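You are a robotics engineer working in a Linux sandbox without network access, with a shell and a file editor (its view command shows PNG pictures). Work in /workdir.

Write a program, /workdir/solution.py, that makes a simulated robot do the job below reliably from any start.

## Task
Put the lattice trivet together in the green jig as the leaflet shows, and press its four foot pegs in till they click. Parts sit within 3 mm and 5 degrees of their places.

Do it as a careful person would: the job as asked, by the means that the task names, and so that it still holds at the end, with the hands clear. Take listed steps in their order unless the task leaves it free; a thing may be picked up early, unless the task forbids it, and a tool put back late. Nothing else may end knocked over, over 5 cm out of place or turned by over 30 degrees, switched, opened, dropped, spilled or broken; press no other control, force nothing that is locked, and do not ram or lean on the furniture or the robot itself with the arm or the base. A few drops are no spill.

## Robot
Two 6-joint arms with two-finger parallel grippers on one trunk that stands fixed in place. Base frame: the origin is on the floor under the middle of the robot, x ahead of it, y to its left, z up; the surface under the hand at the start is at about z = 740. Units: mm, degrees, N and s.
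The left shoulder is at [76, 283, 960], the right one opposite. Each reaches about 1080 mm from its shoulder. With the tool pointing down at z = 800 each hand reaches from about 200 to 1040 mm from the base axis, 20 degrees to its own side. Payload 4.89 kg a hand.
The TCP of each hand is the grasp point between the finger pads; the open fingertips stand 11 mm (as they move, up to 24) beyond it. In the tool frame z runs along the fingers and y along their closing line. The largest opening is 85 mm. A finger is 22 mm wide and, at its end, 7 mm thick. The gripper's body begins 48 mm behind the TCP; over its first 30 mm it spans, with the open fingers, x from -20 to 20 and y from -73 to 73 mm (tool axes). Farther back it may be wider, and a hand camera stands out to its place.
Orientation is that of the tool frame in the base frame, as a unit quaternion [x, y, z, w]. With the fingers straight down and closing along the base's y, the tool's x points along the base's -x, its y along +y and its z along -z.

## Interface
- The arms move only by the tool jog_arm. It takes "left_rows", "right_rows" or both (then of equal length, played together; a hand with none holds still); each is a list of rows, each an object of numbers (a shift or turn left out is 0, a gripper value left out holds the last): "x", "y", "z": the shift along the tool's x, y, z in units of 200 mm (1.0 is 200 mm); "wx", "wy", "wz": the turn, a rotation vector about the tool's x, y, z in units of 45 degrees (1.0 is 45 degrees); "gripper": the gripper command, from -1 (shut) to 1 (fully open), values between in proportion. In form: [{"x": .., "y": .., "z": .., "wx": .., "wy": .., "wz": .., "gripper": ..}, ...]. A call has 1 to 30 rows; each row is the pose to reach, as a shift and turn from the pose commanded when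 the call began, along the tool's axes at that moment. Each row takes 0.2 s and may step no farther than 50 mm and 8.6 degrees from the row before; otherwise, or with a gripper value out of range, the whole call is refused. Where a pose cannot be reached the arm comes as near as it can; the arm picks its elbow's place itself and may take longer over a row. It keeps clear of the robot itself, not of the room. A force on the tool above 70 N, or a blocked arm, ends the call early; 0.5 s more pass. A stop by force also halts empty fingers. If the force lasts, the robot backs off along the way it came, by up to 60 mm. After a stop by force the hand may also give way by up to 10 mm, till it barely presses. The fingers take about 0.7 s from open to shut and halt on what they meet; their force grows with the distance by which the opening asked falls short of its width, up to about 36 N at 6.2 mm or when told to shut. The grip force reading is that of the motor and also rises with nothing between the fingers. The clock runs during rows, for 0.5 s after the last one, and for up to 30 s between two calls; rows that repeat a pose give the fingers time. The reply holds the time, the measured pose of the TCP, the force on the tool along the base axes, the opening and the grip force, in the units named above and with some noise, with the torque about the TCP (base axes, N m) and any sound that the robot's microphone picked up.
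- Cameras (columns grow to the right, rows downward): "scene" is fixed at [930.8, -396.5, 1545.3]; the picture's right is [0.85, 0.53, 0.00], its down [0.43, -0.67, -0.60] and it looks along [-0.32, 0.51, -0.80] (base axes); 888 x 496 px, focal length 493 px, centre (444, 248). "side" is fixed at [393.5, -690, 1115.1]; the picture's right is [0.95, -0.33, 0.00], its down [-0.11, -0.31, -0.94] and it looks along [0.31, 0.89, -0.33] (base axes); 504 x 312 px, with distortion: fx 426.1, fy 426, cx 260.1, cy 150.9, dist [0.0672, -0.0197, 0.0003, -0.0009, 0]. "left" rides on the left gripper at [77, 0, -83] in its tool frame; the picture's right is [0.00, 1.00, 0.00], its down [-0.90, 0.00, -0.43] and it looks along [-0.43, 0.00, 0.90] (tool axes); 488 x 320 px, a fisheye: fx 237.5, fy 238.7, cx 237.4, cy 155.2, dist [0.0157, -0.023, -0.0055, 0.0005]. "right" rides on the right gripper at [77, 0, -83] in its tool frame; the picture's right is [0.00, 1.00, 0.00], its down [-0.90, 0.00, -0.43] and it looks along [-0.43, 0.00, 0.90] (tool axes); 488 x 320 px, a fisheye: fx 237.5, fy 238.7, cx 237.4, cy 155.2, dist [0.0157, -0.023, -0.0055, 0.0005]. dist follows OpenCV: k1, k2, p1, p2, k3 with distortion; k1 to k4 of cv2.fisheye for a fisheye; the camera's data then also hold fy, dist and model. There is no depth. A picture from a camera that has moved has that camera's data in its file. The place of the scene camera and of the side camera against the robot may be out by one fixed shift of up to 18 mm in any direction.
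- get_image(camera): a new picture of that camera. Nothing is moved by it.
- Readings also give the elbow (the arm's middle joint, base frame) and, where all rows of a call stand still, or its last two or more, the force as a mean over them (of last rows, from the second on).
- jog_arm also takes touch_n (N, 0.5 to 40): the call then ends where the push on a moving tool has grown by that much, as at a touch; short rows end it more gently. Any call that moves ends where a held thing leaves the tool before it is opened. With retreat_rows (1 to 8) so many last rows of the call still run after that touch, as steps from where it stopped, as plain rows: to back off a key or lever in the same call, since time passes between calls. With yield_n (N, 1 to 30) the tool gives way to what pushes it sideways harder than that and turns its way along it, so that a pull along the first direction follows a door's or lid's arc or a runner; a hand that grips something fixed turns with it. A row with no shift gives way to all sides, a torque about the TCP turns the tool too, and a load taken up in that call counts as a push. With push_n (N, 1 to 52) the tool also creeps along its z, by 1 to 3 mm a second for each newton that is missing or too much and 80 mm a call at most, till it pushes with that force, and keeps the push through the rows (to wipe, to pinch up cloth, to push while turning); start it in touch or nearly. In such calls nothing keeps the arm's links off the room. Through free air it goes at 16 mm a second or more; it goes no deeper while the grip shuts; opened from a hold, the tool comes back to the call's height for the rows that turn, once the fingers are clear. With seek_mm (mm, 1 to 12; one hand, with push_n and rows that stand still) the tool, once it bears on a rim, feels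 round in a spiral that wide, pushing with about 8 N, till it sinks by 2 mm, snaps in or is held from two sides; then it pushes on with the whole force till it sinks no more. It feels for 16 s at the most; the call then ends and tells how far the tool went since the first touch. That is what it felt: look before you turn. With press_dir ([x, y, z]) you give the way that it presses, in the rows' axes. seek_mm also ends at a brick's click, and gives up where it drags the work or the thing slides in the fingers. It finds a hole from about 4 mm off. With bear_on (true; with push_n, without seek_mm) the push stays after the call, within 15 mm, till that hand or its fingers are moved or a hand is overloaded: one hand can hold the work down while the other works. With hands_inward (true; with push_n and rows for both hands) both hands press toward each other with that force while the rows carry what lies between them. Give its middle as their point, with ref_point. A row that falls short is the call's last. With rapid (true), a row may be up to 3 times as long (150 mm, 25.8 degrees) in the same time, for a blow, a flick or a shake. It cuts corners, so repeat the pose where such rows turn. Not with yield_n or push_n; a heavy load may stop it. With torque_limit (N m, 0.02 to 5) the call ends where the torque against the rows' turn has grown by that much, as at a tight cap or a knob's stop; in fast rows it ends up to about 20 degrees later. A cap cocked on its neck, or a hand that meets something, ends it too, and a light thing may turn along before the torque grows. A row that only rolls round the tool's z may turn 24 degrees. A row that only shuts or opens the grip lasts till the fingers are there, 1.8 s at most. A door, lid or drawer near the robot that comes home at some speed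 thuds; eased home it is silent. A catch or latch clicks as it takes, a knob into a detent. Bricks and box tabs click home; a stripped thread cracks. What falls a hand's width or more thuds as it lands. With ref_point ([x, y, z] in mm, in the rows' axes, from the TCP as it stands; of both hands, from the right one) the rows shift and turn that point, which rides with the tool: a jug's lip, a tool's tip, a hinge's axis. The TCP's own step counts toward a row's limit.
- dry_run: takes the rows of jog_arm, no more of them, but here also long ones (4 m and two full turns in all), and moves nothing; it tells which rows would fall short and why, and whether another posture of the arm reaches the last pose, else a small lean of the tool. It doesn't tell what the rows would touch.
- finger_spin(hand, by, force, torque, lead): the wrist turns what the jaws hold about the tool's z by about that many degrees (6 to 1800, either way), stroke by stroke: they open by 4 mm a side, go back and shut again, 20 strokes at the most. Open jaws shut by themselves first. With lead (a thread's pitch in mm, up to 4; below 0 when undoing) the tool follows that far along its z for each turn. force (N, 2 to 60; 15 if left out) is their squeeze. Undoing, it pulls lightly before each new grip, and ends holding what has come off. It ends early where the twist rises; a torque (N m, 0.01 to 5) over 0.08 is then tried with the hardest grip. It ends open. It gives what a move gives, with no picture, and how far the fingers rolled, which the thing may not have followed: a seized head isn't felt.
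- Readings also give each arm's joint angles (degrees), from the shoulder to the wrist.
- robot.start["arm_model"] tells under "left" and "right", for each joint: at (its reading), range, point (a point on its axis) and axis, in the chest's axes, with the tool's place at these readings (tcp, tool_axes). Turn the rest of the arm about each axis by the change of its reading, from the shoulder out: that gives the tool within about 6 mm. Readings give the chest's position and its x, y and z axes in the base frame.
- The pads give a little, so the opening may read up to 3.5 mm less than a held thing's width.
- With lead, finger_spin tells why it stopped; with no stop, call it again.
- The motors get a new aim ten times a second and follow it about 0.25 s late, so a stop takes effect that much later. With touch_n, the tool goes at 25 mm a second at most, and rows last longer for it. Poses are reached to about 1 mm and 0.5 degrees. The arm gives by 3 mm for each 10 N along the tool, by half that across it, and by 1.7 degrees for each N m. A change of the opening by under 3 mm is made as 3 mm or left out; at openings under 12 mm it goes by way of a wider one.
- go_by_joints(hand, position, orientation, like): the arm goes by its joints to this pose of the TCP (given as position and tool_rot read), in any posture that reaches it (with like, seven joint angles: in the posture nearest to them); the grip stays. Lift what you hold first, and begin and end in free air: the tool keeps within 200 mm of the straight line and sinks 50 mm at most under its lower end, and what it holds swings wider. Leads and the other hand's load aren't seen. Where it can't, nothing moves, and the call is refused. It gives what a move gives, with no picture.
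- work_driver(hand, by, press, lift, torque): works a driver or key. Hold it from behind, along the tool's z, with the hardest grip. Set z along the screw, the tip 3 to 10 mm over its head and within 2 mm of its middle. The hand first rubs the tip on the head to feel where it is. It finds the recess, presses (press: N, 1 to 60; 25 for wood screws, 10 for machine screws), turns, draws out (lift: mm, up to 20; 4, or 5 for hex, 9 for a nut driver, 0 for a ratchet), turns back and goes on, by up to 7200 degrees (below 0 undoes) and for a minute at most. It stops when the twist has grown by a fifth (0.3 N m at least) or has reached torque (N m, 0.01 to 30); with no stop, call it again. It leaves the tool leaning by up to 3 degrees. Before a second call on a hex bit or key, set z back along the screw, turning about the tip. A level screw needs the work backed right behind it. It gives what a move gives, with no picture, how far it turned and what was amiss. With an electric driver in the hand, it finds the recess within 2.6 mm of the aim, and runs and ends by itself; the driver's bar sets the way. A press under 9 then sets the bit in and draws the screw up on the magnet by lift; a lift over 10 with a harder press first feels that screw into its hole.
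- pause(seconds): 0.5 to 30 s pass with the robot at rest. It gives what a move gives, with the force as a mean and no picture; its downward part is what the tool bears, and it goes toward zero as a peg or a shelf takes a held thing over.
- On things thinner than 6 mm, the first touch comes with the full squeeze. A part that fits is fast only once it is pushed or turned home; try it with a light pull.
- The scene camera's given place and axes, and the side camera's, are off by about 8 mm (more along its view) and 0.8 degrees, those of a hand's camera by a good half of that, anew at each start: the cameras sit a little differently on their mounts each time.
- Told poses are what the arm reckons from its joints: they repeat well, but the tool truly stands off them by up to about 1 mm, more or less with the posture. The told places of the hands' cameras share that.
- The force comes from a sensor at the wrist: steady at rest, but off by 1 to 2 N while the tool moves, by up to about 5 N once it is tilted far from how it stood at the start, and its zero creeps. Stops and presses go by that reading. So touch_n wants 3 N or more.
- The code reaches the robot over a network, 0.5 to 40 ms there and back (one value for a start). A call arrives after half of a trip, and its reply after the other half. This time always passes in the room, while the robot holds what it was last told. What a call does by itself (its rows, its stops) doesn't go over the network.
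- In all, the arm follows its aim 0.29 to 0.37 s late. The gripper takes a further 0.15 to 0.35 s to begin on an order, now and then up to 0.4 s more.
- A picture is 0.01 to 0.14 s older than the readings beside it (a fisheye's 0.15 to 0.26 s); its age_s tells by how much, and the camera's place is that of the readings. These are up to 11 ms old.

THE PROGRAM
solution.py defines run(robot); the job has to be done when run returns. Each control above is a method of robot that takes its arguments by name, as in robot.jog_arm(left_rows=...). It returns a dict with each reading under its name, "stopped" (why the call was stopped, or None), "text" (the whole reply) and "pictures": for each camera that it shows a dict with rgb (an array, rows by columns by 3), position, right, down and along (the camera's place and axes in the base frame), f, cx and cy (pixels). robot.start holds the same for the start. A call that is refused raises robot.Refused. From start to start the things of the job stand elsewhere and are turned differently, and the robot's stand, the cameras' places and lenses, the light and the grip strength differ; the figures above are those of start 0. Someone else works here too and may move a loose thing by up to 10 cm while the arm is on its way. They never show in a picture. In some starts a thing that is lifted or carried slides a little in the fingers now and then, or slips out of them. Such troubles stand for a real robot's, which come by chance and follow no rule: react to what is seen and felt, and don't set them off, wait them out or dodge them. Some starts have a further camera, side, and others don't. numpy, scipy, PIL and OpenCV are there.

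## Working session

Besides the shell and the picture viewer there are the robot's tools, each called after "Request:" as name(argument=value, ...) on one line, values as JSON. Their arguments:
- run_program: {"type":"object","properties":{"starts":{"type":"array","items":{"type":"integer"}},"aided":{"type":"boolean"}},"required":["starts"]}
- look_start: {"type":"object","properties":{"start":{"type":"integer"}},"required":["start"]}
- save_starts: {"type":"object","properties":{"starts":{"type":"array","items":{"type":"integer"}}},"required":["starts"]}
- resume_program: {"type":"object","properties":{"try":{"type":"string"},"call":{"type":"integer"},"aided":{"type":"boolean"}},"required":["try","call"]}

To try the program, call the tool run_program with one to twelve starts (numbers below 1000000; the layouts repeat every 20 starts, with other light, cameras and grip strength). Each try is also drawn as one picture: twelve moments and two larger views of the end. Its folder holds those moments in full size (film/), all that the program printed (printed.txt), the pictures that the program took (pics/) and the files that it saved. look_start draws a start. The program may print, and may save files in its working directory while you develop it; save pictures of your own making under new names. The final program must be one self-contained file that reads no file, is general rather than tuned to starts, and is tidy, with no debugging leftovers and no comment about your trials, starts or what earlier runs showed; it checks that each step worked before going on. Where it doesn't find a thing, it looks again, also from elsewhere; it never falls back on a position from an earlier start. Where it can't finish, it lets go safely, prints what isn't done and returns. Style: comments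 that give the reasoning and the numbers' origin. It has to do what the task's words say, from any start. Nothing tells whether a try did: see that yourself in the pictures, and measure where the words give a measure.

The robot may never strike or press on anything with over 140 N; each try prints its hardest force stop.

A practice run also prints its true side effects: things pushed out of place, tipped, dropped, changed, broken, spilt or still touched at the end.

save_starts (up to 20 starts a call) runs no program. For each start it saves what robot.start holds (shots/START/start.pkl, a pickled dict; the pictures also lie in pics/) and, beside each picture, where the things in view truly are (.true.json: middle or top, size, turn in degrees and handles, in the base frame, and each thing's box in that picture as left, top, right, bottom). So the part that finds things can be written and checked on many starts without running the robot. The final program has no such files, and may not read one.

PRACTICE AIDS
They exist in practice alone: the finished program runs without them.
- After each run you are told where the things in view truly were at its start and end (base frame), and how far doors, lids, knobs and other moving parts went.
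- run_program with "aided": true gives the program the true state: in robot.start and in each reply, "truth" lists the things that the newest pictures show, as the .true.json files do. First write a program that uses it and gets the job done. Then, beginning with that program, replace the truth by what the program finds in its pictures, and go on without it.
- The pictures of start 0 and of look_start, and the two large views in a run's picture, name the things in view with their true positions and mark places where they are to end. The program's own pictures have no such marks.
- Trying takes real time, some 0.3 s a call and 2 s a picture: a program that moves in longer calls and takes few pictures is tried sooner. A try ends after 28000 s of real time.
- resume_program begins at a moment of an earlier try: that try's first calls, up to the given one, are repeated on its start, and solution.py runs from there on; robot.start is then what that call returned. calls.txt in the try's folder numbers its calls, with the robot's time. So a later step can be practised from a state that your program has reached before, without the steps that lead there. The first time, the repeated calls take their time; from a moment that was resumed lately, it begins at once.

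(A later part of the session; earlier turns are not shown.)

```bash
cd /workdir && cat src/c_arm.py src/d_plan.py
```

```text
# -------------------------------------------------------------------- moving

RELEASED = 28       # an opening that lets go of a slat or a peg
CLEARANCE = 10      # under a carried part: enough if it sags, and only a short fall


class Trouble(Exception):
    """A step failed in a way that another try may mend."""


class Arm:
    """One arm with its gripper and camera. `load` is the part it holds, at `held` in its frame."""

    def __init__(self, robot, side):
        self.robot, self.side, self.sign = robot, side, 1 if side == 'left' else -1
        self.read(robot.start)
        self.load = self.held = self.plumb = None
        self.clicked, self.gripped = False, 0       # a peg's click was heard; the load's width
        self.camera = self.pose.inv() @ View(robot.start['pictures'][side]).pose
        self.gain = np.ones(3)          # the camera's white balance
        self.level = None               # the height of the jig's top, as this arm reckons it
        # Rows count from the commanded pose, which is never told, and the joints stick
        # about 0.5 mm off it. So it is reckoned here, and corrected by a running mean.
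        self.aim, self.readings = self.pose, np.ones(6)
        model = robot.start['arm_model'][side]
        chest = Pose(robot.start['chest position'], np.transpose(robot.start['chest axes']))
        real = [i for i, axis in enumerate(model['axis']) if np.any(axis)]
        self.home, self.ranges = np.array(model['at'])[real], np.array(model['range'])[real]
        self.axes = np.array(model['axis'])[real] @ chest.R.T
        self.pivots = chest(model['point'])[real]
        self.home_tool = chest @ Pose(model['tcp'], np.transpose(model['tool_axes']))

    def read(self, reply):
        self.pose = Pose(reply[self.side + '_position'],
                         Rotation.from_quat(reply[self.side + '_tool_rot']).as_matrix())
        self.gap = reply[self.side + '_finger_gap']
        self.reply = reply  #DBG

    def reaches(self, goal):
        """Whether the arm gets there in its first posture, with room in every joint."""
        if abs(angles_of(goal.R)[0]) > 135:
            return False
        joints = self.home.astype(float)
        for aim in between(self.home_tool, goal, (0.25, 0.5, 0.75, 1, 1, 1, 1)):
            link, axes, pivots = Pose(), [], []
            for axis, pivot, angle in zip(self.axes, self.pivots, joints - self.home):
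                axes.append(link.R @ axis)
                pivots.append(link(pivot))
                R = turn(*axis * angle)
                link = link @ Pose(pivot - R @ pivot, R)
            tool = link @ self.home_tool
            # Turns are weighed by the 300 mm from the wrist to the fingers.
            miss = np.r_[aim.p - tool.p, 300 * np.radians(turn_of(aim.R @ tool.R.T))]
            slope = np.c_[np.cross(axes, tool.p - pivots), 300 * np.array(axes)]
            joints += np.degrees(np.linalg.solve(slope @ slope.T + 100 * np.eye(6), slope @ miss))
        room = np.minimum(joints - self.ranges[:, 0], self.ranges[:, 1] - joints)
        # A straight elbow (third joint) or a straight wrist (fifth) makes the arm sluggish.
        return (np.linalg.norm(miss) < 2 and room.min() > 6 and joints[2] > 22
                and 25 < abs(joints[4]) < 155)

    def play(self, poses, gap=None, touching=False, **options):
        """Go through these poses, one a row. Gives False where a touch ended that early."""
        for first in range(0, len(poses), 30):
            chunk = poses[first:first + 30]
            units = [200] * 3 + [45] * 3
            rows = [dict(zip(('x', 'y', 'z', 'wx', 'wy', 'wz'),
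                             ((self.aim.inv() @ pose).vector() / units).tolist())) for pose in chunk]
            if gap is not None:
                rows[0]['gripper'] = gap / 42.5 - 1
            try:
                reply = self.robot.jog_arm(**{self.side + '_rows': rows}, **options)
            except self.robot.Refused as refusal:
                raise Trouble(f'a move was refused: {refusal}') from None
            self.read(reply)
            self.clicked |= 'snap' in str(reply.get('heard'))
            self.heard = reply.get('heard') or ''; self.heard and print('      heard', self.heard)  #DBG
            stopped = reply['stopped']
            self.reckon(chunk, stopped, touching, options)
            if self.load and (self.gap < self.gripped / 2 or 'left the tool' in (stopped or '')):
                name, self.load.pose = self.load.name, self.pose @ self.held
                self.load = None
                raise Trouble(f'the {name} slipped out of the fingers')
            if stopped and not options:
                raise Trouble(f'the arm was {stopped}')
            if stopped:
                return False
        return True

    def reckon(self, poses, stopped, touching, options):
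        """Work out the commanded pose after a call."""
        if stopped and ('now the measured' in stopped or not options) or 'seek_mm' in options:
            self.aim, self.readings = self.pose, np.zeros(6)
        elif stopped or 'push_n' in options:                # those moves go straight down
            nearest = min(poses[::-1], key=lambda pose: np.linalg.norm(pose.p - self.pose.p))
            last = nearest if stopped else poses[-1]
            self.aim, self.readings[2] = last.raised(self.pose.p[2] - last.p[2]), 0
        elif touching:
            self.aim = poses[-1]
        else:
            aim = poses[-1]
            off = np.r_[self.pose.p - aim.p, turn_of(self.pose.R @ aim.R.T)]
            self.readings = np.minimum(self.readings + 1, 8)
            self.readings[np.abs(off) > 2.5] = 1            # too far for sticking joints
            off /= self.readings
            self.aim = Pose(aim.p + off[:3], turn(*off[3:]) @ aim.R)

    def go(self, *goals, step=35.0, settle=1, **options):
        """Go straight from goal to goal, `step` mm and at most 7 degrees a row."""
        path = [self.aim]
        for goal in goals:
            far = np.linalg.norm(goal.p - path[-1].p) / step
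            round_ = np.linalg.norm(angles_of(goal.R) - angles_of(path[-1].R)) / 7
            count = int(np.ceil(max(far, round_, 1)))
            path += between(path[-1], goal, np.arange(1, count + 1) / count)
        return self.play(path[1:] + path[-1:] * settle, **options)

    def feel(self, goal, force, step=1.5):
        """Creep toward a pose till the push has grown by `force`. Gives whether it did."""
        return not self.go(goal, step=step, settle=0, touching=True, touch_n=force)

    def bear(self, force, wiggle=0):
        """Press straight down, at rest or going round a spiral that wide and back."""
        rows = [self.aim] * 3
        if wiggle:
            radii = wiggle * np.interp(np.arange(28), (0, 14, 20, 27), (0.3, 1, 1, 0))
            rows = [Pose(self.aim.p + turn(z=50 * i)[:, 0] * r, self.aim.R) for i, r in enumerate(radii)] + rows[:2]
        self.play(rows, push_n=force, press_dir=(-self.aim.R[2]).tolist())

    def grip(self, gap):
        self.play([self.aim], gap=gap, touching=True)

    def look(self):
        reply = self.robot.get_image(camera=self.side)
        view = View(reply['pictures'][self.side])
        view.pose = self.pose @ self.camera
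        view.hand = [Hand(self.pose, self.gap)]
        view.truth = reply.get('truth'); view.picture = reply['pictures'][self.side]; view.gap = self.gap; view.keys = list(reply)  #DBG
        if self.load:
            self.load.pose = self.pose @ self.held
        return view


class Floor:
    """How high the model stands at each spot, in 1 mm cells, grown sideways by `margin`."""

    HALF = 700

    def __init__(self, jig, parts, margin=0):
        self.jig, self.board = jig.pose, jig.pose.p[2] - JIG_HEIGHT
        self.corner = jig.pose.p[:2] - self.HALF
        self.map = np.full((2 * self.HALF,) * 2, self.board - BOARD_HEIGHT, np.float32)
        bodies = [part.pose(solid.corners) for part in parts for solid in part.solids]
        for body in sorted(bodies, key=lambda corners: corners[:, 2].max()):
            hull = cv2.convexHull(np.round(body[:, :2] - self.corner).astype(np.int32))
            cv2.fillConvexPoly(self.map, hull, float(body[:, 2].max()))
        self.map = cv2.dilate(self.map, np.ones((2 * margin + 1,) * 2, np.uint8))

    def __call__(self, points):
        cells = np.round(points[..., :2] - self.corner).astype(int).clip(0, 2 * self.HALF - 1)
        # The leaflet leans back behind the board: keep off it with a slope steeper than its own.
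        behind = self.jig.inv()(points)[..., 0] - BOARD_X[1] - 18
        return np.maximum(self.map[cells[..., 1], cells[..., 0]], self.board - BOARD_HEIGHT + 2 * behind)

    def clearance(self, points):
        return (points[..., 2] - self(points)).min(-1)

    def bear(self, slat, pose):
        """The pose in which a slat let down here would lie: on its two highest supports."""
        points = slat.outline()
        heights = (self(pose(points)) - pose(points)[:, 2]).reshape(-1, 4).max(1)
        x = points[::4, 0]
        slopes = (heights[x > 0] - heights[x < 0, None]) / (x[x > 0] - x[x < 0, None])
        middles = heights[x > 0] - slopes * x[x > 0]
        pitch = np.degrees(np.arctan(slopes.flat[middles.argmax()]))
        return Pose(pose.p, turn(*np.cross(pose.R[:, 0], (0, 0, pitch))) @ pose.R).raised(middles.max())

    def allows(self, tool):
        """Whether the wrist keeps from leaning out over the board's ends, where a wall may stand."""
        tip, wrist = np.abs(self.jig.inv()(tool([(0, 0, 0), (0, 0, -300)]))[:, 1])
        return wrist < max(tip, BOARD_Y[1]) + 30


# ------------------------------------------------------------------ planning

def tilt_of(pose):
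    return np.degrees(np.arccos(np.clip(pose.R[2, 2], -1, 1)))


def roll_of(pose):
    """How far a slat is rolled about its length; 0 is the way up that it is used."""
    return np.degrees(np.arctan2(pose.R[2, 1], pose.R[2, 2]))


def slat_grasps(slat):
    roll = roll_of(slat.pose)
    # Meet a rolled slat part of the way, from the side that will right it.
    face = 0 if abs(roll) < 65 else 90 * round(roll / 90)
    square = turn(x=np.clip(roll - face, -20, 20) - roll)
    for spin, lean, along, depth in itertools.product(
            (0, 180), (0, 10, -10, 20), (0, -12, 12, -24, 24, -46, 46, -58, 58), (2, 0, -2, -4)):
        yield abs(lean) / 5 + abs(along) / 4, Pose((along, 0, 0), square @ attitude(spin, lean)), depth


def peg_grasps(peg):
    if tilt_of(peg.pose) < 15:
        for spin, lean, depth in itertools.product(range(0, 360, 30), (0, 10, 20), (5, 3.5, 2, 0)):
            yield lean / 5, Pose(R=attitude(spin - peg.pose.yaw(), lean)), depth
        return
    # A fallen peg is taken by the pads' corner, with the hand leaning part way toward its axis.
    # Hand and peg then share the right angle between them, and neither meets the surface.
    up, axis = peg.pose.R[2], peg.pose.R[:, 2]
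    for spin, lean, corner, depth in itertools.product(
            (0, 180), range(-180, 180, 10), (0, -6, 6), (5, 2, -1, -3)):
        R = attitude(np.degrees(np.arctan2(up[1], up[0])) + spin, lean)
        camera_low = (peg.pose.R @ R)[2, 0] < 0
        yield abs(lean) / 10 + 3 * camera_low + abs(corner) / 6, Pose(R[:, 0] * corner, R), depth
    if abs(axis[2]) < 0.3:                  # lying along a wall, it has only its two ends free
        for spin, depth in itertools.product((90, -90), (4, 2)):
            R = peg.pose.R.T @ attitude(np.degrees(np.arctan2(axis[1], axis[0])) + spin)
            yield 20, Pose((0, 0, -STEM_LENGTH / 2), R), depth
    if axis[2] < -0.3:                      # head down in a cell of the lattice, only its stem
        for spin, lean, depth in itertools.product(range(0, 360, 30), (0, 20, -20, 35, -35), (5, 2)):
            R = peg.pose.R.T @ attitude(spin, lean)
            yield 20 + 20 * abs(R[2, 1]), Pose((0, 0, -HEAD_HEIGHT / 2 - STEM_LENGTH + 4), R), depth


def grasps(part, yaw):
    """Tool poses in the part's frame that would hold it, the best first.

    `depth` is how far the fingertips reach past the grasped point. Deep, central and
    square is best, with little turning from `yaw`; leans are for what lies far away or askew.
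    """
    ranked = []
    for cost, frame, depth in (peg_grasps if part.stuff == 'peg' else slat_grasps)(part):
        R = part.pose.R @ frame.R
        if R[2, 2] < -np.cos(np.radians(58)):       # any flatter and the hand's body touches
            grasp = frame @ Pose((0, 0, depth - tip_of(0)))
            turning = abs(angles_of(R)[0]) / 90 + abs(angles_of(R)[0] - yaw) / 400
            ranked.append((cost - depth + turning, grasp))
    return [grasp for _, grasp in sorted(ranked, key=lambda option: option[0])]


def width_of(part, held):
    """How wide the part is between the jaws."""
    return round(np.ptp(part.outline() @ held.R[1]))


def in_jaws(part, held):
    """How a part that lay at `held` in the tool's frame sits once the jaws have squared it."""
    across, axis = np.eye(3)[1], held.R[:, 2]
    if part.stuff == 'peg' and abs(axis[1]) < 0.7:
        face = (across - axis * axis[1]) / np.sqrt(1 - axis[1] ** 2)
    else:
        face = max(np.r_[held.R.T, -held.R.T], key=lambda normal: normal[1])
    R = turn(*np.degrees(np.cross(face, across))) @ held.R
    spread = part.outline() @ R[1]
    return Pose((held.p[0], -(spread.max() + spread.min()) / 2, held.p[2]), R)


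def resting(part, held, jig, side):
    """Orientations in which to let a part go, the best first, each with the one that it falls into.

    Let go within 28 degrees of lying on a face, a slat falls onto that face: its section
    tips only at about 40. A peg is laid with its head toward the arm's own side.
    """
    if part.stuff == 'peg':
        turns = [attitude(yaw, lean) @ held.R for yaw in range(-120, 121, 30) for lean in range(-55, 56, 5)]
        return [(R, R) for R in sorted(turns, key=lambda R: 4 * abs(R[2, 2]) - side * R[1, 2])[:20]]
    roll = roll_of(part.pose)
    face = 0 if abs(roll) < 135 else 90 * np.sign(roll)
    return [[jig.R @ turn(z=heading) @ turn(x=r) for r in (face + short * np.sign(roll), face)]
            for short in (0, 14, 28) for heading in (90, -90, 0, 180)]


class Planner:
    """Works out how to move one part through the model as it stands."""

    def __init__(self, jig, scene, part):
        self.jig, self.part = jig.pose, part
        others = [other for other in scene if other is not part]
        self.floor, self.wide_floor = Floor(jig, others), Floor(jig, others, margin=4)

    def free(self, arm, tool, lift):
        return self.floor.allows(tool) and arm.reaches(tool) and arm.reaches(tool.raised(lift))

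    def hand_clearance(self, tool, *gaps):
        return min(self.floor.clearance(tool(hand_points(gap))) for gap in gaps)

    def grasp(self, arms, place):
        """An arm, a grasp and an opening that bring the part to its place, or else to a better rest."""
        options = []
        for grasp in grasps(self.part, angles_of(arms[0].aim.R)[0]):
            tool, width = self.part.pose @ grasp, width_of(self.part, grasp.inv())
            # 9 mm of air on each side if there is room for it, else 4.
            for cramped, opening in enumerate((width + 18, width + 8)):
                swept = [self.hand_clearance(tool.nudged((x, 0, 0, 0, 0, 0)), width, opening + 2) for x in both(1)]
                if min(swept) > 1.5:
                    options.append((cramped, grasp, opening))
                    break
        options.sort(key=lambda option: option[0])
        reached = []
        for (_, grasp, opening), arm in itertools.product(options, arms):
            held = in_jaws(self.part, grasp.inv())
            reached.append((arm, grasp, opening, held))
            if self.way_in(arm, held, place) and self.free(arm, self.part.pose @ grasp, 60):
                return arm, grasp, opening
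        for arm, grasp, opening, held in reached:
            if self.free(arm, self.part.pose @ grasp, 60) and self.rest(arm, held):
                return arm, grasp, opening
        return None

    def way_in(self, arm, held, place, allowed=None):
        """The tool pose that puts the part, so held, into its place. None if there is none.

        A slat fits either way round, a peg in any. The hand may land `allowed` mm before
        the part is home. A peg only has to be started: the fingertips press it on from there.
        """
        peg, now = self.part.stuff == 'peg', angles_of((self.part.pose @ held.inv()).R)[0]
        if allowed is None:
            allowed = GUIDED['peg'] - 1 if peg else -1
        options = []
        for spin in range(0, 360, 30 if peg else 180):
            tool = self.jig @ place.turned(z=spin) @ held.inv()
            if tool.R[2, 2] < -0.5:
                short, yaw = -self.hand_clearance(tool, WIDTH, RELEASED), angles_of(tool.R)[0]
                if short < allowed:
                    options.append((max(short, 0) + (abs(yaw) + 2 * abs(yaw - now)) / 90, tool))
        options.sort(key=lambda option: option[0])
        return next((tool for _, tool in options if self.free(arm, tool, 50)), None)

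    def rest(self, arm, held):
        """A tool pose that lays the part on a free spot of the board, better than it lay. Or None.

        A slat on its side needs the hand rolled by 60 degrees. There is room for that only
        with the grasped end over the board's edge, which the search then finds.
        """
        part, floor, side = self.part, self.wide_floor, arm.sign
        places = self.jig(grid(range(*BOARD_X, 8), range(*BOARD_Y, 8), [-JIG_HEIGHT]))
        places = places[np.abs(floor(places) - floor.board) < 1]
        # Near the arm's own side there is the most freedom to take it again.
        handy = part.pose.p if part.stuff != 'peg' else self.jig((0, side * 200, 0))
        places = places[np.argsort(np.linalg.norm(places - handy, axis=1))]
        for R, flat in resting(part, held, self.jig, side):
            tool = Pose((0, 0, -(part.outline() @ R[2]).min()), R) @ held.inv()
            if tool.R[2, 2] > -0.4:
                continue
            # Leave room for the fingers all round, and have the board bear its middle.
            ring = grid(*[(-18, 0, 18)] * 2, [0])
            room = (part.outline()[::3] @ flat.T)[:, None] + ring * (2 if part.stuff == 'peg' else 1)
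            spots = places[floor(places[:, None] + ring).min(1) > floor.board - 1]
            spots = spots[floor(spots[:, None] + room.reshape(-1, 3)).max(1) < floor.board + 1]
            hand = np.vstack([hand_points(gap) for gap in (WIDTH, width_of(part, held) + 18)])
            spots = spots[floor.clearance(spots[:, None] + tool(hand)) > 1]
            for spot in spots[::max(len(spots) // 8, 1)]:
                if self.free(arm, Pose(spot + tool.p, tool.R), 50):
                    return Pose(spot + tool.p, tool.R)
        return None

    def route(self, arm, goal):
        """Tool poses that carry the load to a goal, low over the model, so that a slip is a short fall.

        Of several curves, the one is taken that passes over the least. None if there is none.
        """
        points = np.vstack([arm.held(self.part.outline()), hand_points(WIDTH)])
        start, shares = arm.aim, np.linspace(0, 1, 61)
        turns = [pose.R for pose in between(start, goal, np.minimum(shares / 0.7, 1))]
        body = points @ np.transpose(turns, (0, 2, 1))
        routes = []
        for bend in grid(*[range(-160, 161, 80)] * 2):
            line = np.zeros((len(shares), 3))
            line[:, :2] = start.p[:2] + shares[:, None] * (goal.p - start.p)[:2] + np.outer(2 * shares * (1 - shares), bend)
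            line[:, 2] = CLEARANCE - self.wide_floor.clearance(body + line[:, None])
            fall = line[:, 2] + body[:, :, 2].min(1) - self.floor.board
            routes.append((np.linalg.norm(np.diff(line[:, :2], axis=0), axis=1) @ fall[1:].clip(CLEARANCE) ** 2, line))
        for _, line in sorted(routes, key=lambda route: route[0]):
            # Rise early and sink late, by 1 mm for each mm of the way.
            apart = np.linalg.norm(line[:, None, :2] - line[:, :2], axis=2)
            line[:, 2] = (line[:, 2] - (apart - 8).clip(0)).max(1)
            path = [Pose(p, R) for p, R in zip(line, turns)]
            if all(self.floor.allows(pose) and arm.reaches(pose) for pose in path[::10]):
                return path
        return None
```

```bash
cd /workdir && sed -n 1,330p src/e_job.py
```

```text
# ------------------------------------------------------------------- the job

class GiveUp(Exception):
    """The job can't be finished."""


CATCH = 6           # a peg stops up to so far above its seat, on its catch or on the lower slat
DRILLED = 0.06      # hole contrast: a plain slat shows none, a drilled one 0.12 and more
SEATED = 2.2        # touch is true to 1.2 mm, and the lowest rim is 4 mm above a seat
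SPARE_TRIES = 24    # two for each step


class Job:
    def __init__(self, robot):
        self.robot = robot
        self.arms = [Arm(robot, 'left'), Arm(robot, 'right')]
        self.arm = None                 # the one at work; the other is parked
        self.jig = None
        self.parts, self.racks = [], []
        self.in_work = None             # the part whose step is under way
        self.last_seen = None           # where that one was, after its step failed
        self.only_pressed = False       # that step had left the part lying and only pressed it

    def run(self):
        self.find_jig()
        for arm in sorted(self.arms, key=lambda arm: arm is not self.arm):
            self.calibrate(arm)
            self.take_stock()
        inspected = False
        for _ in range(len(STEPS) + SPARE_TRIES):
            try:
                if self.in_work:
                    self.start_over()
                for stuff in ENTRY:
                    while self.missing(stuff):
                        self.search(stuff, self.jig.pose.p if self.last_seen is None else self.last_seen)
                if self.to_do():
                    self.install(*self.to_do()[0])
                elif inspected:
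                    return
                else:
                    inspected = True
                    self.inspect()
            except Trouble as trouble:
                print(f'{trouble}; trying again')
        raise GiveUp('too many tries failed')

    # ---- the model

    def scene(self):
        return [self.jig, Part('board', self.jig.pose)] + self.racks + self.parts if self.jig else []

    def seated(self, stuff=None):
        return [part for part in self.parts if part.place and stuff in (None, part.stuff)]

    def loose(self, stuff):
        return [part for part in self.parts if not part.place and part.stuff == stuff]

    def missing(self, stuff):
        return 4 - sum(part.stuff == stuff for part in self.parts)

    def to_do(self):
        filled = [part.place for part in self.seated()]
        return [step for step in STEPS if step[2] not in filled]

    def board(self):
        return self.arm.level - JIG_HEIGHT

    def planner(self, part):
        return Planner(self.jig, self.scene(), part)

    def move_jig(self, pose):
        self.jig.pose = pose
        for part in self.seated():
            part.pose = pose @ part.place

    def look(self):
        """A picture from the working hand, its colours balanced on the bare board."""
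        arm, view = self.arm, self.arm.look()
        if self.jig:
            side = np.arange(120, BOARD_Y[1], 10)
            board = grid(range(-100, 190, 10), np.r_[-side, side], [-JIG_HEIGHT])
            uv = view.project(self.jig.pose(board))[None]
            free = usable(view, draw(view, [])[2]).astype(np.float32)
            colours = sample(view.rgb, uv)[sample(free, uv, outside=0) > 0.9]
            if len(colours) > 150:
                arm.gain = COLOURS['board'][0] / np.maximum(np.median(colours, axis=0), 10)
        view.rgb = view.rgb * arm.gain.astype(np.float32)
        return view

    # ---- moving the empty hand

    def travel(self, goal, gap):
        """Go to a pose over the top of everything on the board."""
        arm = self.arm
        safe = (self.jig.pose.p[2] if self.jig else TABLE + 50) + 80
        over = [pose.raised(max(safe - pose.p[2], 0)) for pose in (arm.aim, goal)]
        if arm.aim.p[2] < safe - 1 and abs(gap - arm.gap) > 3:
            arm.go(over[0], settle=0)       # the fingers change only in free air
        arm.go(*over, goal, gap=gap, settle=2)

    def park(self, arm):
        """Draw an arm back to its own side, where the other can't meet it."""
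        spot = Pose((450, 400 * arm.sign, TABLE + 240), attitude())
        if np.linalg.norm(arm.aim.p - spot.p) > 10:
            arm.go(arm.aim.raised(max(TABLE + 150 - arm.aim.p[2], 0)), spot)

    def use(self, arm):
        if arm is not self.arm:
            for other in self.arms:
                if other is not arm:
                    self.park(other)
            self.arm = arm

    def nearest_first(self, *points):
        """The arms, by their distance from these points. A change of arms counts as 60 mm."""
        def distance(arm):
            far = np.linalg.norm(np.array(points)[:, :2] - arm.pivots[0, :2], axis=1).max()
            return far + 60 * (arm is not self.arm)
        return sorted(self.arms, key=distance)

    def view_of(self, point, height, yaw=0, lean=0):
        """Look at a point from the working hand, leaning more if it is far. None if out of reach."""
        floor = self.jig and Floor(self.jig, self.scene())
        for more in (0, 15, 30):
            R = attitude(yaw * (1 - more / 45), lean + more)
            eye, along = self.arm.camera.p, self.arm.camera.R[:, 2]
            goal = Pose(point - R @ (eye + along * (height - eye[2]) / along[2]), R)
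            clear = not floor or floor.allows(goal) and floor.clearance(goal(hand_points(85))) > 20
            if clear and self.arm.reaches(goal):
                self.travel(goal, gap=85)
                return self.look()
        return None

    def views_of(self, point, height, sides=(-110, 0, 110)):
        """Views of a point from different sides, for its height to show."""
        self.use(self.nearest_first(point)[0])
        views = [self.view_of(point, height, yaw, 10) for yaw in sides]
        return [view for view in views if view]

    def sweep(self, points, first):
        """Views from high over these points, those near `first` first."""
        for point in sorted(points, key=lambda point: np.linalg.norm(point - first)):
            self.use(self.nearest_first(point)[0])
            view = self.view_of(point, 210)
            if view:
                yield point, view

    # ---- finding the jig

    def find_jig(self):
        level = TABLE + BOARD_HEIGHT + JIG_HEIGHT
        middle = np.array([650, 0, level])                  # of the arms' reach
        first = [(middle, [View(picture) for picture in self.robot.start['pictures'].values()])]
        table = grid((450, 620, 790), (-450, -225, 0, 225, 450), [level])
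        later = ((point, [view]) for point, view in self.sweep(table, middle))
        for point, views in itertools.chain(first, later):
            for _, pose in spots(views, [], 'jig', [level], point[:2], (450, 650))[:2]:
                self.use(self.nearest_first(pose.p)[0])
                view = self.view_of(pose.p, 150)
                for _, pose in spots([view], [], 'jig', [level], pose.p[:2], (220, 220))[:1] if view else ():
                    pose = self.locate(view, pose)
                    if pose:
                        self.jig = Part('jig', pose.levelled(pose.p[2]))
                        return
        raise GiveUp('the green jig was not found')

    @staticmethod
    def locate(view, guess):
        """The empty jig's pose by one view, or None. A raw camera may put it 20 mm off the guess."""
        results = []
        for shift in sorted(grid((0, -12, 12), (0, -12, 12), [0]), key=np.linalg.norm):
            jig = Part('jig', Pose(guess.p + shift, guess.R))
            results.append((fit([view], [], jig, (20, 20, 20, 3, 3, 5), (12, 6, 4, 2)), jig.pose))
            if results[-1][0] > 0.8:
                break
        support, pose = max(results, key=lambda result: result[0])
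        print('      locate', len(results), '%.2f' % support)  #DBG
        return pose if support > 0.5 else None

    def calibrate(self, arm):
        """Find how the camera sits on the hand, from five views of the empty jig.

        Its told pose is off by some 5 mm and 0.5 degrees. Turned and leaned views
        agree on the jig's place only with that error taken out.
        """
        self.use(arm)
        jig, sights = self.jig, []
        for height, yaw, lean in ((110, 0, 0), (70, 80, 0), (70, -80, 0), (70, 0, 22), (80, 0, -15),
                                  (100, 50, 15), (100, -50, 15), (120, 110, 0), (120, -110, 0)):
            view = len(sights) < 5 and self.view_of(jig.pose.p, height, yaw, lean)
            seen = view and self.locate(view, jig.pose)
            if seen:
                sights.append((view.pose, view.pose.inv() @ seen))
        if len(sights) < 4:
            raise GiveUp(f'the {arm.side} camera does not show the jig clearly')
        corners = grid(both(70), both(70), [0])

        def misses(x):
            true = Pose(x[6:9], turn(z=x[9]))(corners)
            apart = [(told.nudged(x[:6]) @ seen)(corners) - true for told, seen in sights]
            return np.r_[np.ravel(apart), x[:3] / 30, x[3:6] / 5]       # the error is small

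        x = least_squares(misses, np.r_[np.zeros(6), jig.pose.p, jig.pose.yaw()], loss='soft_l1', f_scale=0.3).x
        arm.camera, arm.level = arm.camera.nudged(x[:6]), x[8]
        jig.pose = Pose(x[6:9], turn(z=x[9]))
        print('calib', arm.side, x, len(sights), 'rms %.2f' % np.sqrt(np.mean(misses(x) ** 2)))  #DBG

    def check_jig(self, views):
        """Fit the jig, with what is seated in it. It shifts in its battens, and the board is loose."""
        level = self.jig.pose.levelled(self.arm.level)

        def fits(guess, sigma, reaches):
            self.move_jig(guess)
            support = fit(views, self.scene(), self.jig, sigma, reaches, riders=self.seated())
            print('      jig', (level.inv() @ self.jig.pose).vector(), '%.2f' % support)  #DBG
            return support > 0.45

        if fits(level, (3, 3, 1, 0.3, 0.3, 1), (4, 2)):
            return
        found = spots(views, [], 'jig', [level.p[2]], level.p[:2], (250, 250))[:1]
        if not any(fits(guess, (20, 20, 1, 0.3, 0.3, 5), (16, 8, 4, 2))
                   for guess in [level] + [pose for _, pose in found]):
            self.move_jig(level)
            raise Trouble('the jig does not show where it was')
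        moved = self.jig.pose.levelled(level.p[2]) @ level.inv()
        if np.linalg.norm(self.jig.pose.p - level.p) > 4:       # beyond its play: the board moved
            for part in self.racks + self.parts:
                if not part.place:
                    part.pose = moved @ part.pose

    def check_seated(self, views):
        """What is seated but doesn't show in its place counts as loose, and its step is done anew."""
        for part in self.seated():
            shown, drawn = agreement(views, self.scene(), part)
            drawn > 100 and shown < 0.1 * drawn and print('      seated?', part.name, part.place.p[:2], '%.0f of %.0f' % (shown, drawn))  #DBG
            if drawn > 100 and shown < -0.1 * drawn:
                part.place = None
                raise Trouble(f'a {part.name} does not show in its place')

    def inspect(self):
        views = self.views_of(self.jig.pose.p, 130)
        self.check_jig(views)
        self.check_seated(views)

    # ---- finding the parts

    def identify(self, views, stuff, top, jumbled):
        """Add the part whose top is seen about there to the model. A jumbled one may lie any way."""
        part, floor = Part(stuff, top), Floor(self.jig, self.scene())
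        if stuff == 'peg':
            guesses, sigma = [(1, top.raised(-HEAD_HEIGHT / 2))], (5, 5, 5, 15, 15, 0)
            if jumbled:
                guesses += [(1, top.raised(-3).turned(x=180))] + [
                    (1, top.raised(-3).turned(z=heading).turned(x=tilt))
                    for tilt in (90, 50, 120) for heading in range(0, 360, 30)]
        else:
            # A slat seldom turns right over, so that needs the better fit.
            guesses, sigma = [(1 - abs(roll) / 1500, top.raised(-HEIGHT / 2).turned(x=roll))
                              for roll in range(-180, 180, 45 if jumbled else 90)], (8, 6, 6, 15, 5, 4)
            if jumbled:
                guesses += [(weight, floor.bear(part, pose)) for weight, pose in guesses]
        support = fit_best(views, self.scene(), part, guesses, sigma, (10, 5, 2) if jumbled else (6, 3, 2))
        shown, drawn = agreement(views, self.scene(), part)
        print('    identify', stuff, '%.2f' % support, '%.0f/%.0f' % (shown, drawn), self.say(part, views), 'roll %.0f' % roll_of(part.pose), stuff != 'peg' and hole_contrast(views, self.scene(), part))  #DBG
        if support < (0.25 if stuff == 'peg' else 0.35) or shown < 0.15 * drawn:
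            return
        self.parts.append(part)
        self.square_up(part, floor)
        self.judge_holes(views, part, 0.3 if jumbled else 1)

    def judge_holes(self, views, part, weight):
        """Add what the views show of a slat's holes. Of each wood, the likeliest two are drilled."""
        if part.stuff == 'peg':
            return
        contrast = hole_contrast(views, self.scene(), part)
        if contrast is not None:
            part.holes_seen += weight * np.clip(contrast / DRILLED - 1, -1, 1)
        slats = [slat for slat in self.parts if slat.stuff == part.stuff]
        for rank, slat in enumerate(sorted(slats, key=lambda slat: -slat.holes_seen)):
            slat.drilled = rank < 2

    def square_up(self, part, floor):
        """What stands nearly upright in the rack, or lies nearly flat, does so exactly."""
        pose, ground = part.pose, floor(part.pose.p) + self.board() - floor.board
        height, tilt = pose.p[2] - ground, tilt_of(pose)
        if ground > self.board() + 1:
            return
        if part.stuff != 'peg':
            propped = abs(pose.R[2, 0]) > 0.02 and floor(pose(part.outline())).max() > floor(pose.p)
            if tilt < 15 and not propped and abs(height - HEIGHT / 2) < 6:
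                part.pose = pose.levelled(ground + HEIGHT / 2)
        elif tilt < 20 and abs(height - RACKED) < 4:
            part.pose = pose.levelled(ground + RACKED)
            self.racks.append(Part('rack', Pose((*pose.p[:2], ground + RACK_HEIGHT), self.jig.pose.R)))
        elif abs(tilt - 90) < 12 and abs(height - HEAD) < 3:
            heading = np.degrees(np.arctan2(pose.R[1, 2], pose.R[0, 2]))
            part.pose = Pose((*pose.p[:2], ground + HEAD), turn(z=heading) @ turn(y=90))

    def take_stock(self):
        """Find the parts on the working arm's half of the board."""
        side = self.arm.sign
        views = [self.view_of(self.jig.pose((x, side * y, 0)), 150) for x, y in ((-10, 245), (120, 260), (160, 80))]
        views = [view for view in views if view]
        middle = self.jig.pose((np.mean(BOARD_X), side * BOARD_Y[1] / 2, 0))[:2]
        for stuff, height in (('walnut', HEIGHT), ('maple', HEIGHT), ('peg', RACKED + HEAD_HEIGHT / 2)):
            for score, top in spots(views, self.scene(), stuff, [self.board() + height], middle, (260, 260)):
                x, y, _ = self.jig.pose.inv()(top.p)
                if score > 0.4 and BOARD_X[0] < x < BOARD_X[1] and side * y > 0 and self.missing(stuff):
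                    self.identify(views, stuff, top, jumbled=False)

    def search(self, stuff, near):
        """Find a part that the model lacks: round `near` first, then all over the board."""
        levels = self.board() + np.arange(-7, 56, 6.2)
        lacking, floor = self.missing(stuff), Floor(self.jig, self.scene())
        # A part may be moved by 100 mm. Farther off the board lie other people's wooden things.
        lo, hi = np.transpose([BOARD_X, BOARD_Y]) + [[-100], [100]]

        def candidates(views, point, half):
            found = spots(views, self.scene(), stuff, levels, point[:2], (half, half), floor) if views else []
            print('    spots', [('%.2f' % s, np.round(self.jig.pose.inv()(p.p))) for s, p in found[:4]])  #DBG
            # A peg's spot scores 1/3 where it is merely hidden.
            return [top for score, top in found[:3] if score > (0.36 if stuff == 'peg' else 0.25)
                    and np.all(np.abs(2 * self.jig.pose.inv()(top.p)[:2] - lo - hi) < hi - lo)]

        board = self.jig.pose(grid((-70, 130), (-330, -110, 110, 330), [0]))
        later = (top.p for point, view in self.sweep(board, near) for top in candidates([view], point, 250))
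        for point in itertools.chain([np.r_[near[:2], self.arm.level]], later):
```

```bash
cd /workdir && sed -n 331,640p src/e_job.py
```

```text
            views = self.views_of(point, 130)
            for top in candidates(views, point, 200):
                if stuff == 'peg' or np.linalg.norm(top.p[:2] - point[:2]) > 50:
                    closer = self.views_of(top.p, 70 if stuff == 'peg' else 130)
                    for top in candidates(closer, top.p, 40)[:1]:
                        self.identify(closer, stuff, top, jumbled=True)
                else:
                    self.identify(views, stuff, top, jumbled=True)
                if self.missing(stuff) < lacking:
                    return
        raise GiveUp(f'a {stuff} part was not found')

    # ---- handling a part

    def pick(self, part, place):
        """Look at the part from just short of the grasp, and take it."""
        for _ in range(3):
            plan = self.planner(part).grasp(self.nearest_first(part.pose.p, self.jig.pose(place.p)), place)
            if plan is None:
                raise Trouble(f'the {part.name} lies where no hand can take it')
            arm, grasp, opening = plan
            self.use(arm)
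            self.travel((part.pose @ grasp).nudged((0, 0, -35, 0, 0, 0)), gap=opening)
            # One view says little of height and tilt, so only the place and heading are fitted.
            views, before = [self.look()], part.pose
            support = fit(views, self.scene(), part, (6, 6, 0, 0, 0, 3), (10, 4, 2), axes=np.eye(3))
            shown, drawn = agreement(views, self.scene(), part)
            print('    pick', '%.0f/%.0f' % (shown, drawn), arm.side, angles_of((part.pose @ grasp).R), grasp.p, opening, 'moved', (before.inv() @ part.pose).vector(), '%.2f' % support, self.say(part, views))  #DBG
            if shown <= (0.15 if support < 0.4 else -0.1) * drawn:
                part.pose = before
                raise Trouble(f'the {part.name} is not where it was')
            if np.linalg.norm(part.pose.p - before.p) < 6:
                break
        askew, drilled = tilt_of(part.pose) > 2, part.drilled
        self.judge_holes(views, part, 0.3 if askew else 2)
        if part.drilled != drilled:
            raise Trouble(f'seen from close by, that one is a {part.name}')
        tool = part.pose @ grasp
        arm.go(tool.nudged((0, 0, -24, 0, 0, 0)), step=8)
        if arm.feel(tool, 8, step=4):
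            raise Trouble(f'the fingers met something beside the {part.name}')
        arm.grip(0)
        if arm.gap < STEM:
            raise Trouble(f'the fingers missed the {part.name}')
        arm.load, arm.gripped = part, arm.gap
        arm.held = in_jaws(part, arm.pose.inv() @ part.pose)
        up = arm.pose.R[2]
        arm.plumb = turn(y=np.degrees(np.arctan2(up[0], up[2])))
        print('    grip %.1f' % arm.gap, arm.held.p, 'force', arm.reply[arm.side + '_gripper_force'])  #DBG
        if askew:                           # the jaws may have turned it another way than reckoned
            arm.go(arm.aim.raised(25), step=8, settle=2)
            self.check_load(self.look(), in_doubt=True)

    def carry(self, goal):
        """Lift the load straight up, then take it along a low route at 75 mm/s."""
        arm = self.arm
        path = self.planner(arm.load).route(arm, goal)
        if path is None:
            raise Trouble(f'there is no way to carry the {arm.load.name}')
        rows = path[:1]
        for pose, following in zip(path, path[1:]):
            step = (rows[-1].inv() @ following).vector()
            if np.linalg.norm(step[:3]) > 15 or np.linalg.norm(step[3:]) > 6:
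                rows.append(pose)
        print('    route', [np.round(self.jig.pose.inv()(p(arm.held.p))) for p in path[::15]])  #DBG
        arm.go(*rows, path[-1], goal, step=15, settle=2)

    def check_load(self, view, in_doubt):
        """Measure how the part sits in the fingers.

        The grasp tells its depth and swing better than one picture does. So they are
        fitted only in doubt, and changed only where that explains the picture clearly better.
        """
        arm, part = self.arm, self.arm.load
        scene, peg = self.scene(), part.stuff == 'peg'
        grasped, reaches = arm.pose @ arm.held, (4, 2) if peg else (8, 4, 2)
        axes = arm.pose.R @ arm.plumb       # y across the jaws, z upright when the part was taken
        best = 0.25, grasped                # with less support than that, the picture says nothing

        def consider(shifts, sigma, margin):
            nonlocal best
            guesses = [(1 - 0.004 * np.abs(v).sum(), Pose(grasped.p + axes @ v[:3], turn(*axes @ v[3:]) @ grasped.R))
                       for v in shifts]
            support = fit_best([view], scene, part, guesses, sigma, reaches, axes=axes)
            print('      load', len(shifts), (part.pose.p - grasped.p) @ axes, turn_of(part.pose.R @ grasped.R.T) @ axes, '%.2f' % support, self.say(part, [view]), 'gap', arm.gap)  #DBG
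            if support > best[0] + margin:
                best = support, part.pose

        consider(np.zeros((1, 6)), (3, 1, 0, 0.3, 0, 0.5), 0)
        # A peg is dark in the hand's shadow, so little of its outline may show even where all is well.
        if in_doubt or best[0] < 0.4 and not peg:
            consider(np.zeros((1, 6)), (3, 1, 2, 0.5, 5, 0.5), 0.06)
            if best[0] < 0.4:
                rolls = [0] if peg else (0, -25, 25)
                consider(grid((0, -6, 6), [0], (0, -5), rolls, (0, -8, 8, -20, 20), [0]),
                         (4, 1, 3, 10 * (not peg), 6, 1), 0.1)
        part.pose = best[1]
        if part.pose is grasped and not peg:
            raise Trouble(f'the {part.name} does not sit in the fingers as it should')
        arm.held = arm.pose.inv() @ part.pose

    def mates(self, part, place):
        """The seated slats that this part has to fit."""
        if part.stuff == 'peg':
            return [mate for mate in self.seated('maple') if mate.place.p[1] == place.p[1]]
        return self.seated('walnut') if part.stuff == 'maple' else []

    def sight(self, place, in_doubt=False):
        """The tool pose that seats the held part, by a picture of both it and its place."""
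        arm, part, view = self.arm, self.arm.load, self.look()
        self.check_jig([view])
        self.check_load(view, in_doubt)
        self.check_seated([view])
        # What is seated has 0.5 mm of play, so aim midway between where the mates really are.
        shifts = []
        for mate in self.mates(part, place):
            fit([view], self.scene(), mate, (0.5, 0.5, 0.1, 0.1, 0.1, 0.2), (3, 2))
            shifts.append((self.jig.pose.inv() @ mate.pose @ mate.place.inv())(place.p) - place.p)
        if shifts:
            place = Pose(place.p + (np.max(shifts, 0) + np.min(shifts, 0)) * (0.5, 0.5, 0), place.R)
        tool = self.planner(part).way_in(arm, arm.held, place, allowed=GUIDED[part.stuff])
        if tool is None:
            raise Trouble(f'the {part.name} has slid too far in the fingers')
        return tool

    def seat(self, place):
        """Lower the held part into its place. Where it stops on a rim, feel round, then look again."""
        arm, part = self.arm, self.arm.load
        entry = ENTRY[part.stuff]
        home = CATCH * (part.stuff == 'peg') + 1.5
        tool = self.sight(place)
        # The same picture would err the same way, so later tries step 1 mm to each side.
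        for attempt, offset in enumerate(((0, 0), (0, 0), (1, 0), (-1, 0), (0, 1), (0, -1))):
            arm.go(tool.raised(entry + 6), step=5, settle=2)
            tool = self.sight(place, in_doubt=attempt > 0)
            tool = Pose(tool.p + (*offset, 0), tool.R)
            arm.go(tool.raised(entry + 4), step=3)
            arm.feel(tool.raised(-3), 6)
            t1 = arm.pose.p[2] - tool.p[2]  #DBG
            for force, wiggle in ((6, 0), (5, 2.5), (5, 2.5)):
                arm.bear(force, wiggle)
                left = arm.pose.p[2] - tool.p[2]
                print('    touch', attempt, wiggle, '%.1f %.1f' % (t1, left), (arm.pose.p - tool.p)[:2], arm.heard)  #DBG
                if left < home:
                    return
            # It is in, too, if the hand has landed first. And a part may have slid 3 mm down the
            # fingers: if it stops that high once more, the press will tell.
            landing = -self.planner(part).hand_clearance(tool, arm.gap)
            if left < landing + 1.5 or attempt and left < home + 2.5:
                return
            if left > entry + 1:            # it bears on the rim, which tells how low it hangs
                arm.held = arm.pose.inv() @ (arm.pose @ arm.held).raised(entry - left)
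                tool = tool.raised(left - entry)
            arm.go(arm.aim.raised(tool.p[2] + entry + 6 - arm.aim.p[2]), step=5, settle=0)
        for mate in self.mates(part, place):    # the fault may be theirs: check them anew
            mate.place = None
        raise Trouble(f'the {part.name} does not go in')

    def release(self, opening=RELEASED):
        """Ease off, open, and draw back along the fingers."""
        arm = self.arm
        arm.go(Pose((*arm.aim.p[:2], arm.pose.p[2] + 0.5), arm.aim.R), touching=True)
        if arm.load:
            arm.load.pose, arm.load = arm.pose @ arm.held, None
        arm.grip(opening)
        arm.go(arm.aim.nudged((0, 0, -30, 0, 0, 0)), step=10)

    def put_down(self):
        """Lay the held part on the board, to take it anew."""
        arm, part = self.arm, self.arm.load
        part.pose = arm.pose @ arm.held
        tool = self.planner(part).rest(arm, arm.held)
        if tool is None:
            tool = arm.aim                  # lower it where it is
        else:
            self.carry(tool.raised(CLEARANCE))
        print('    put down', angles_of(tool.R), np.round(self.jig.pose.inv()(tool(arm.held.p))))  #DBG
        arm.feel(tool.raised(-60), 4, step=2.5)
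        self.release(width_of(part, arm.held) + 18)

    def press(self, point, heading, force, wiggle=0):
        """Press on a point with the shut fingertips. Gives how far above it they stop."""
        arm = self.arm
        yaw = min(heading + np.array([-180, 0, 180]), key=lambda yaw: abs(yaw - angles_of(arm.aim.R)[0] / 2))
        for lean in (0, 10, 20):
            tips = hand_points(0) @ attitude(yaw, lean).T
            tool = Pose(point - tips[tips[:, 2] < tips[:, 2].min() + 1].mean(0), attitude(yaw, lean))
            if arm.reaches(tool):
                break
        high = max(arm.aim.p[2] - tool.p[2], 20)
        arm.go(arm.aim.raised(tool.p[2] + high - arm.aim.p[2]), tool.raised(high), tool.raised(ENTRY['peg']), gap=0, step=25, settle=1)
        touched = arm.feel(tool.raised(-4), 6, step=4)
        if touched and arm.pose.p[2] - tool.p[2] < 13:      # what stands higher isn't started
            arm.bear(force, wiggle)
        left = arm.pose.p[2] - tool.p[2] + 0.7              # the shut fingertips give that much
        print('    press %.1f' % left, arm.gap, arm.reply[arm.side + '_contact_force'], arm.reply['stopped'])  #DBG
        arm.go(tool.raised(20), step=10, settle=0)
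        return left

    def press_slat(self, pose):
        """Press a slat down on both sides of its middle. Gives how far it stands proud."""
        for force, wiggle in ((8, 0), (8, 2.5), (20, 0)):
            proud = max((self.press(pose((x, 0, HEIGHT / 2)), pose.yaw(), force, wiggle) for x in both(46)), key=abs)
            if not SEATED < proud < 12:
                break
        return proud

    def press_peg(self, peg, place):
        """Press a peg till it clicks, which takes 15 to 20 N. Gives how far it stands proud."""
        arm, top = self.arm, (self.jig.pose @ place)((0, 0, HEAD_HEIGHT / 2))
        for force, wiggle in ((28, 0), (20, 2), (40, 0)):
            proud = self.press(top, 0, force, wiggle)
            if arm.clicked or not -SEATED < proud < 13:
                break
        if arm.clicked or abs(proud) > SEATED:
            return proud
        # No click was heard, yet it feels home: a picture has to say so too.
        arm.go(arm.aim, gap=RELEASED + 20, settle=2)
        views = [self.look()]
        self.check_jig(views)
        pose = self.jig.pose @ place
        guesses = [(1, pose.raised(dz)) for dz in (0, 4, 8)]
        support = fit_best(views, self.scene(), peg, guesses, (0.5, 0.5, 2, 1, 1, 0), (4, 2))
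        print('    peg after', peg.pose.p - pose.p, '%.2f' % support, self.say(peg, views))  #DBG
        return max(proud, peg.pose.p[2] - pose.p[2])

    def is_started(self, part, place):
        """Whether a part lies so well on its place that a press may bring it home."""
        off = (self.jig.pose @ place).inv() @ part.pose
        if part.stuff == 'peg':
            return np.hypot(*off((0, 0, -STEM_LENGTH))[:2]) < 4 and tilt_of(off) < 15 and off.p[2] < 14
        return np.hypot(*off.p[:2]) < 2.5 and abs(wrap(off.yaw(), 180)) < 1.5 and tilt_of(off) < 8 and off.p[2] < 4

    def bring(self, part, place):
        """Take a loose part and put it into its place."""
        self.pick(part, place)
        tool = self.planner(part).way_in(self.arm, self.arm.held, place)
        if tool is None:
            raise Trouble(f'the {part.name} has to be laid down and taken anew')
        self.carry(tool.raised(ENTRY[part.stuff] + CLEARANCE))
        self.seat(place)
        self.release()

    def install(self, stuff, drilled, place):
        """One step of the leaflet, with the nearest part of that kind, or one that lies on others."""
        goal = self.jig.pose(place.p)
        part = self.in_work = min((part for part in self.loose(stuff) if part.drilled == drilled),
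                                  key=lambda part: np.linalg.norm(part.pose.p - goal) - 30 * part.pose.p[2])
        print('==', part.name, place.p[:2], 'time', self.arm.reply['time'])  #DBG
        for arm in self.arms:
            arm.clicked = False
        self.only_pressed = not self.only_pressed and self.is_started(part, place)
        if self.only_pressed:
            self.use(self.nearest_first(goal)[0])
        else:
            self.bring(part, place)
        proud = self.press_peg(part, place) if stuff == 'peg' else self.press_slat(self.jig.pose @ place)
        if abs(proud) > SEATED:
            raise Trouble(f'the {part.name} is {proud:.0f} mm off its seat')
        part.place, part.pose = place, self.jig.pose @ place
        part.holes_seen = np.inf if drilled else -np.inf
        self.in_work, self.only_pressed = None, False

    def start_over(self):
        """After a failed step: empty the hand, and forget where the part lies, to look for it anew."""
        self.free_hand()
        self.last_seen = self.in_work.pose.p
        self.parts.remove(self.in_work)
        self.in_work = None
        self.check_jig(self.views_of(self.jig.pose.p, 130, sides=[0]))

    def free_hand(self):
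        arm = self.arm
        try:
            if arm.load:
                self.put_down()
        except Trouble as trouble:
            print(trouble)
        if arm.load or STEM < arm.gap < RELEASED - 3:
            self.release()
        arm.go(arm.aim.nudged((0, 0, -30, 0, 0, 0)), step=10, settle=0)

    def withdraw(self):
        """Lay down whatever is held, and take both hands clear."""
        for arm in sorted(self.arms, key=lambda arm: arm is not self.arm):
            try:
                if arm is self.arm:
                    self.free_hand()
                self.park(arm)
            except Trouble as trouble:
                print(trouble)


def run(robot):
    job = Job(robot)
    try:
        job.run()
    except (GiveUp, Trouble) as reason:
        print(f'Stopped: {reason}')
    finally:
        job.withdraw()
    for stuff, drilled, place in job.to_do():
        print(f'Not done: the {name_of(stuff, drilled)} at {place.p[:2].tolist()} in the jig')
    if not job.to_do():
        print('The trivet is together and its four pegs are home.')
```

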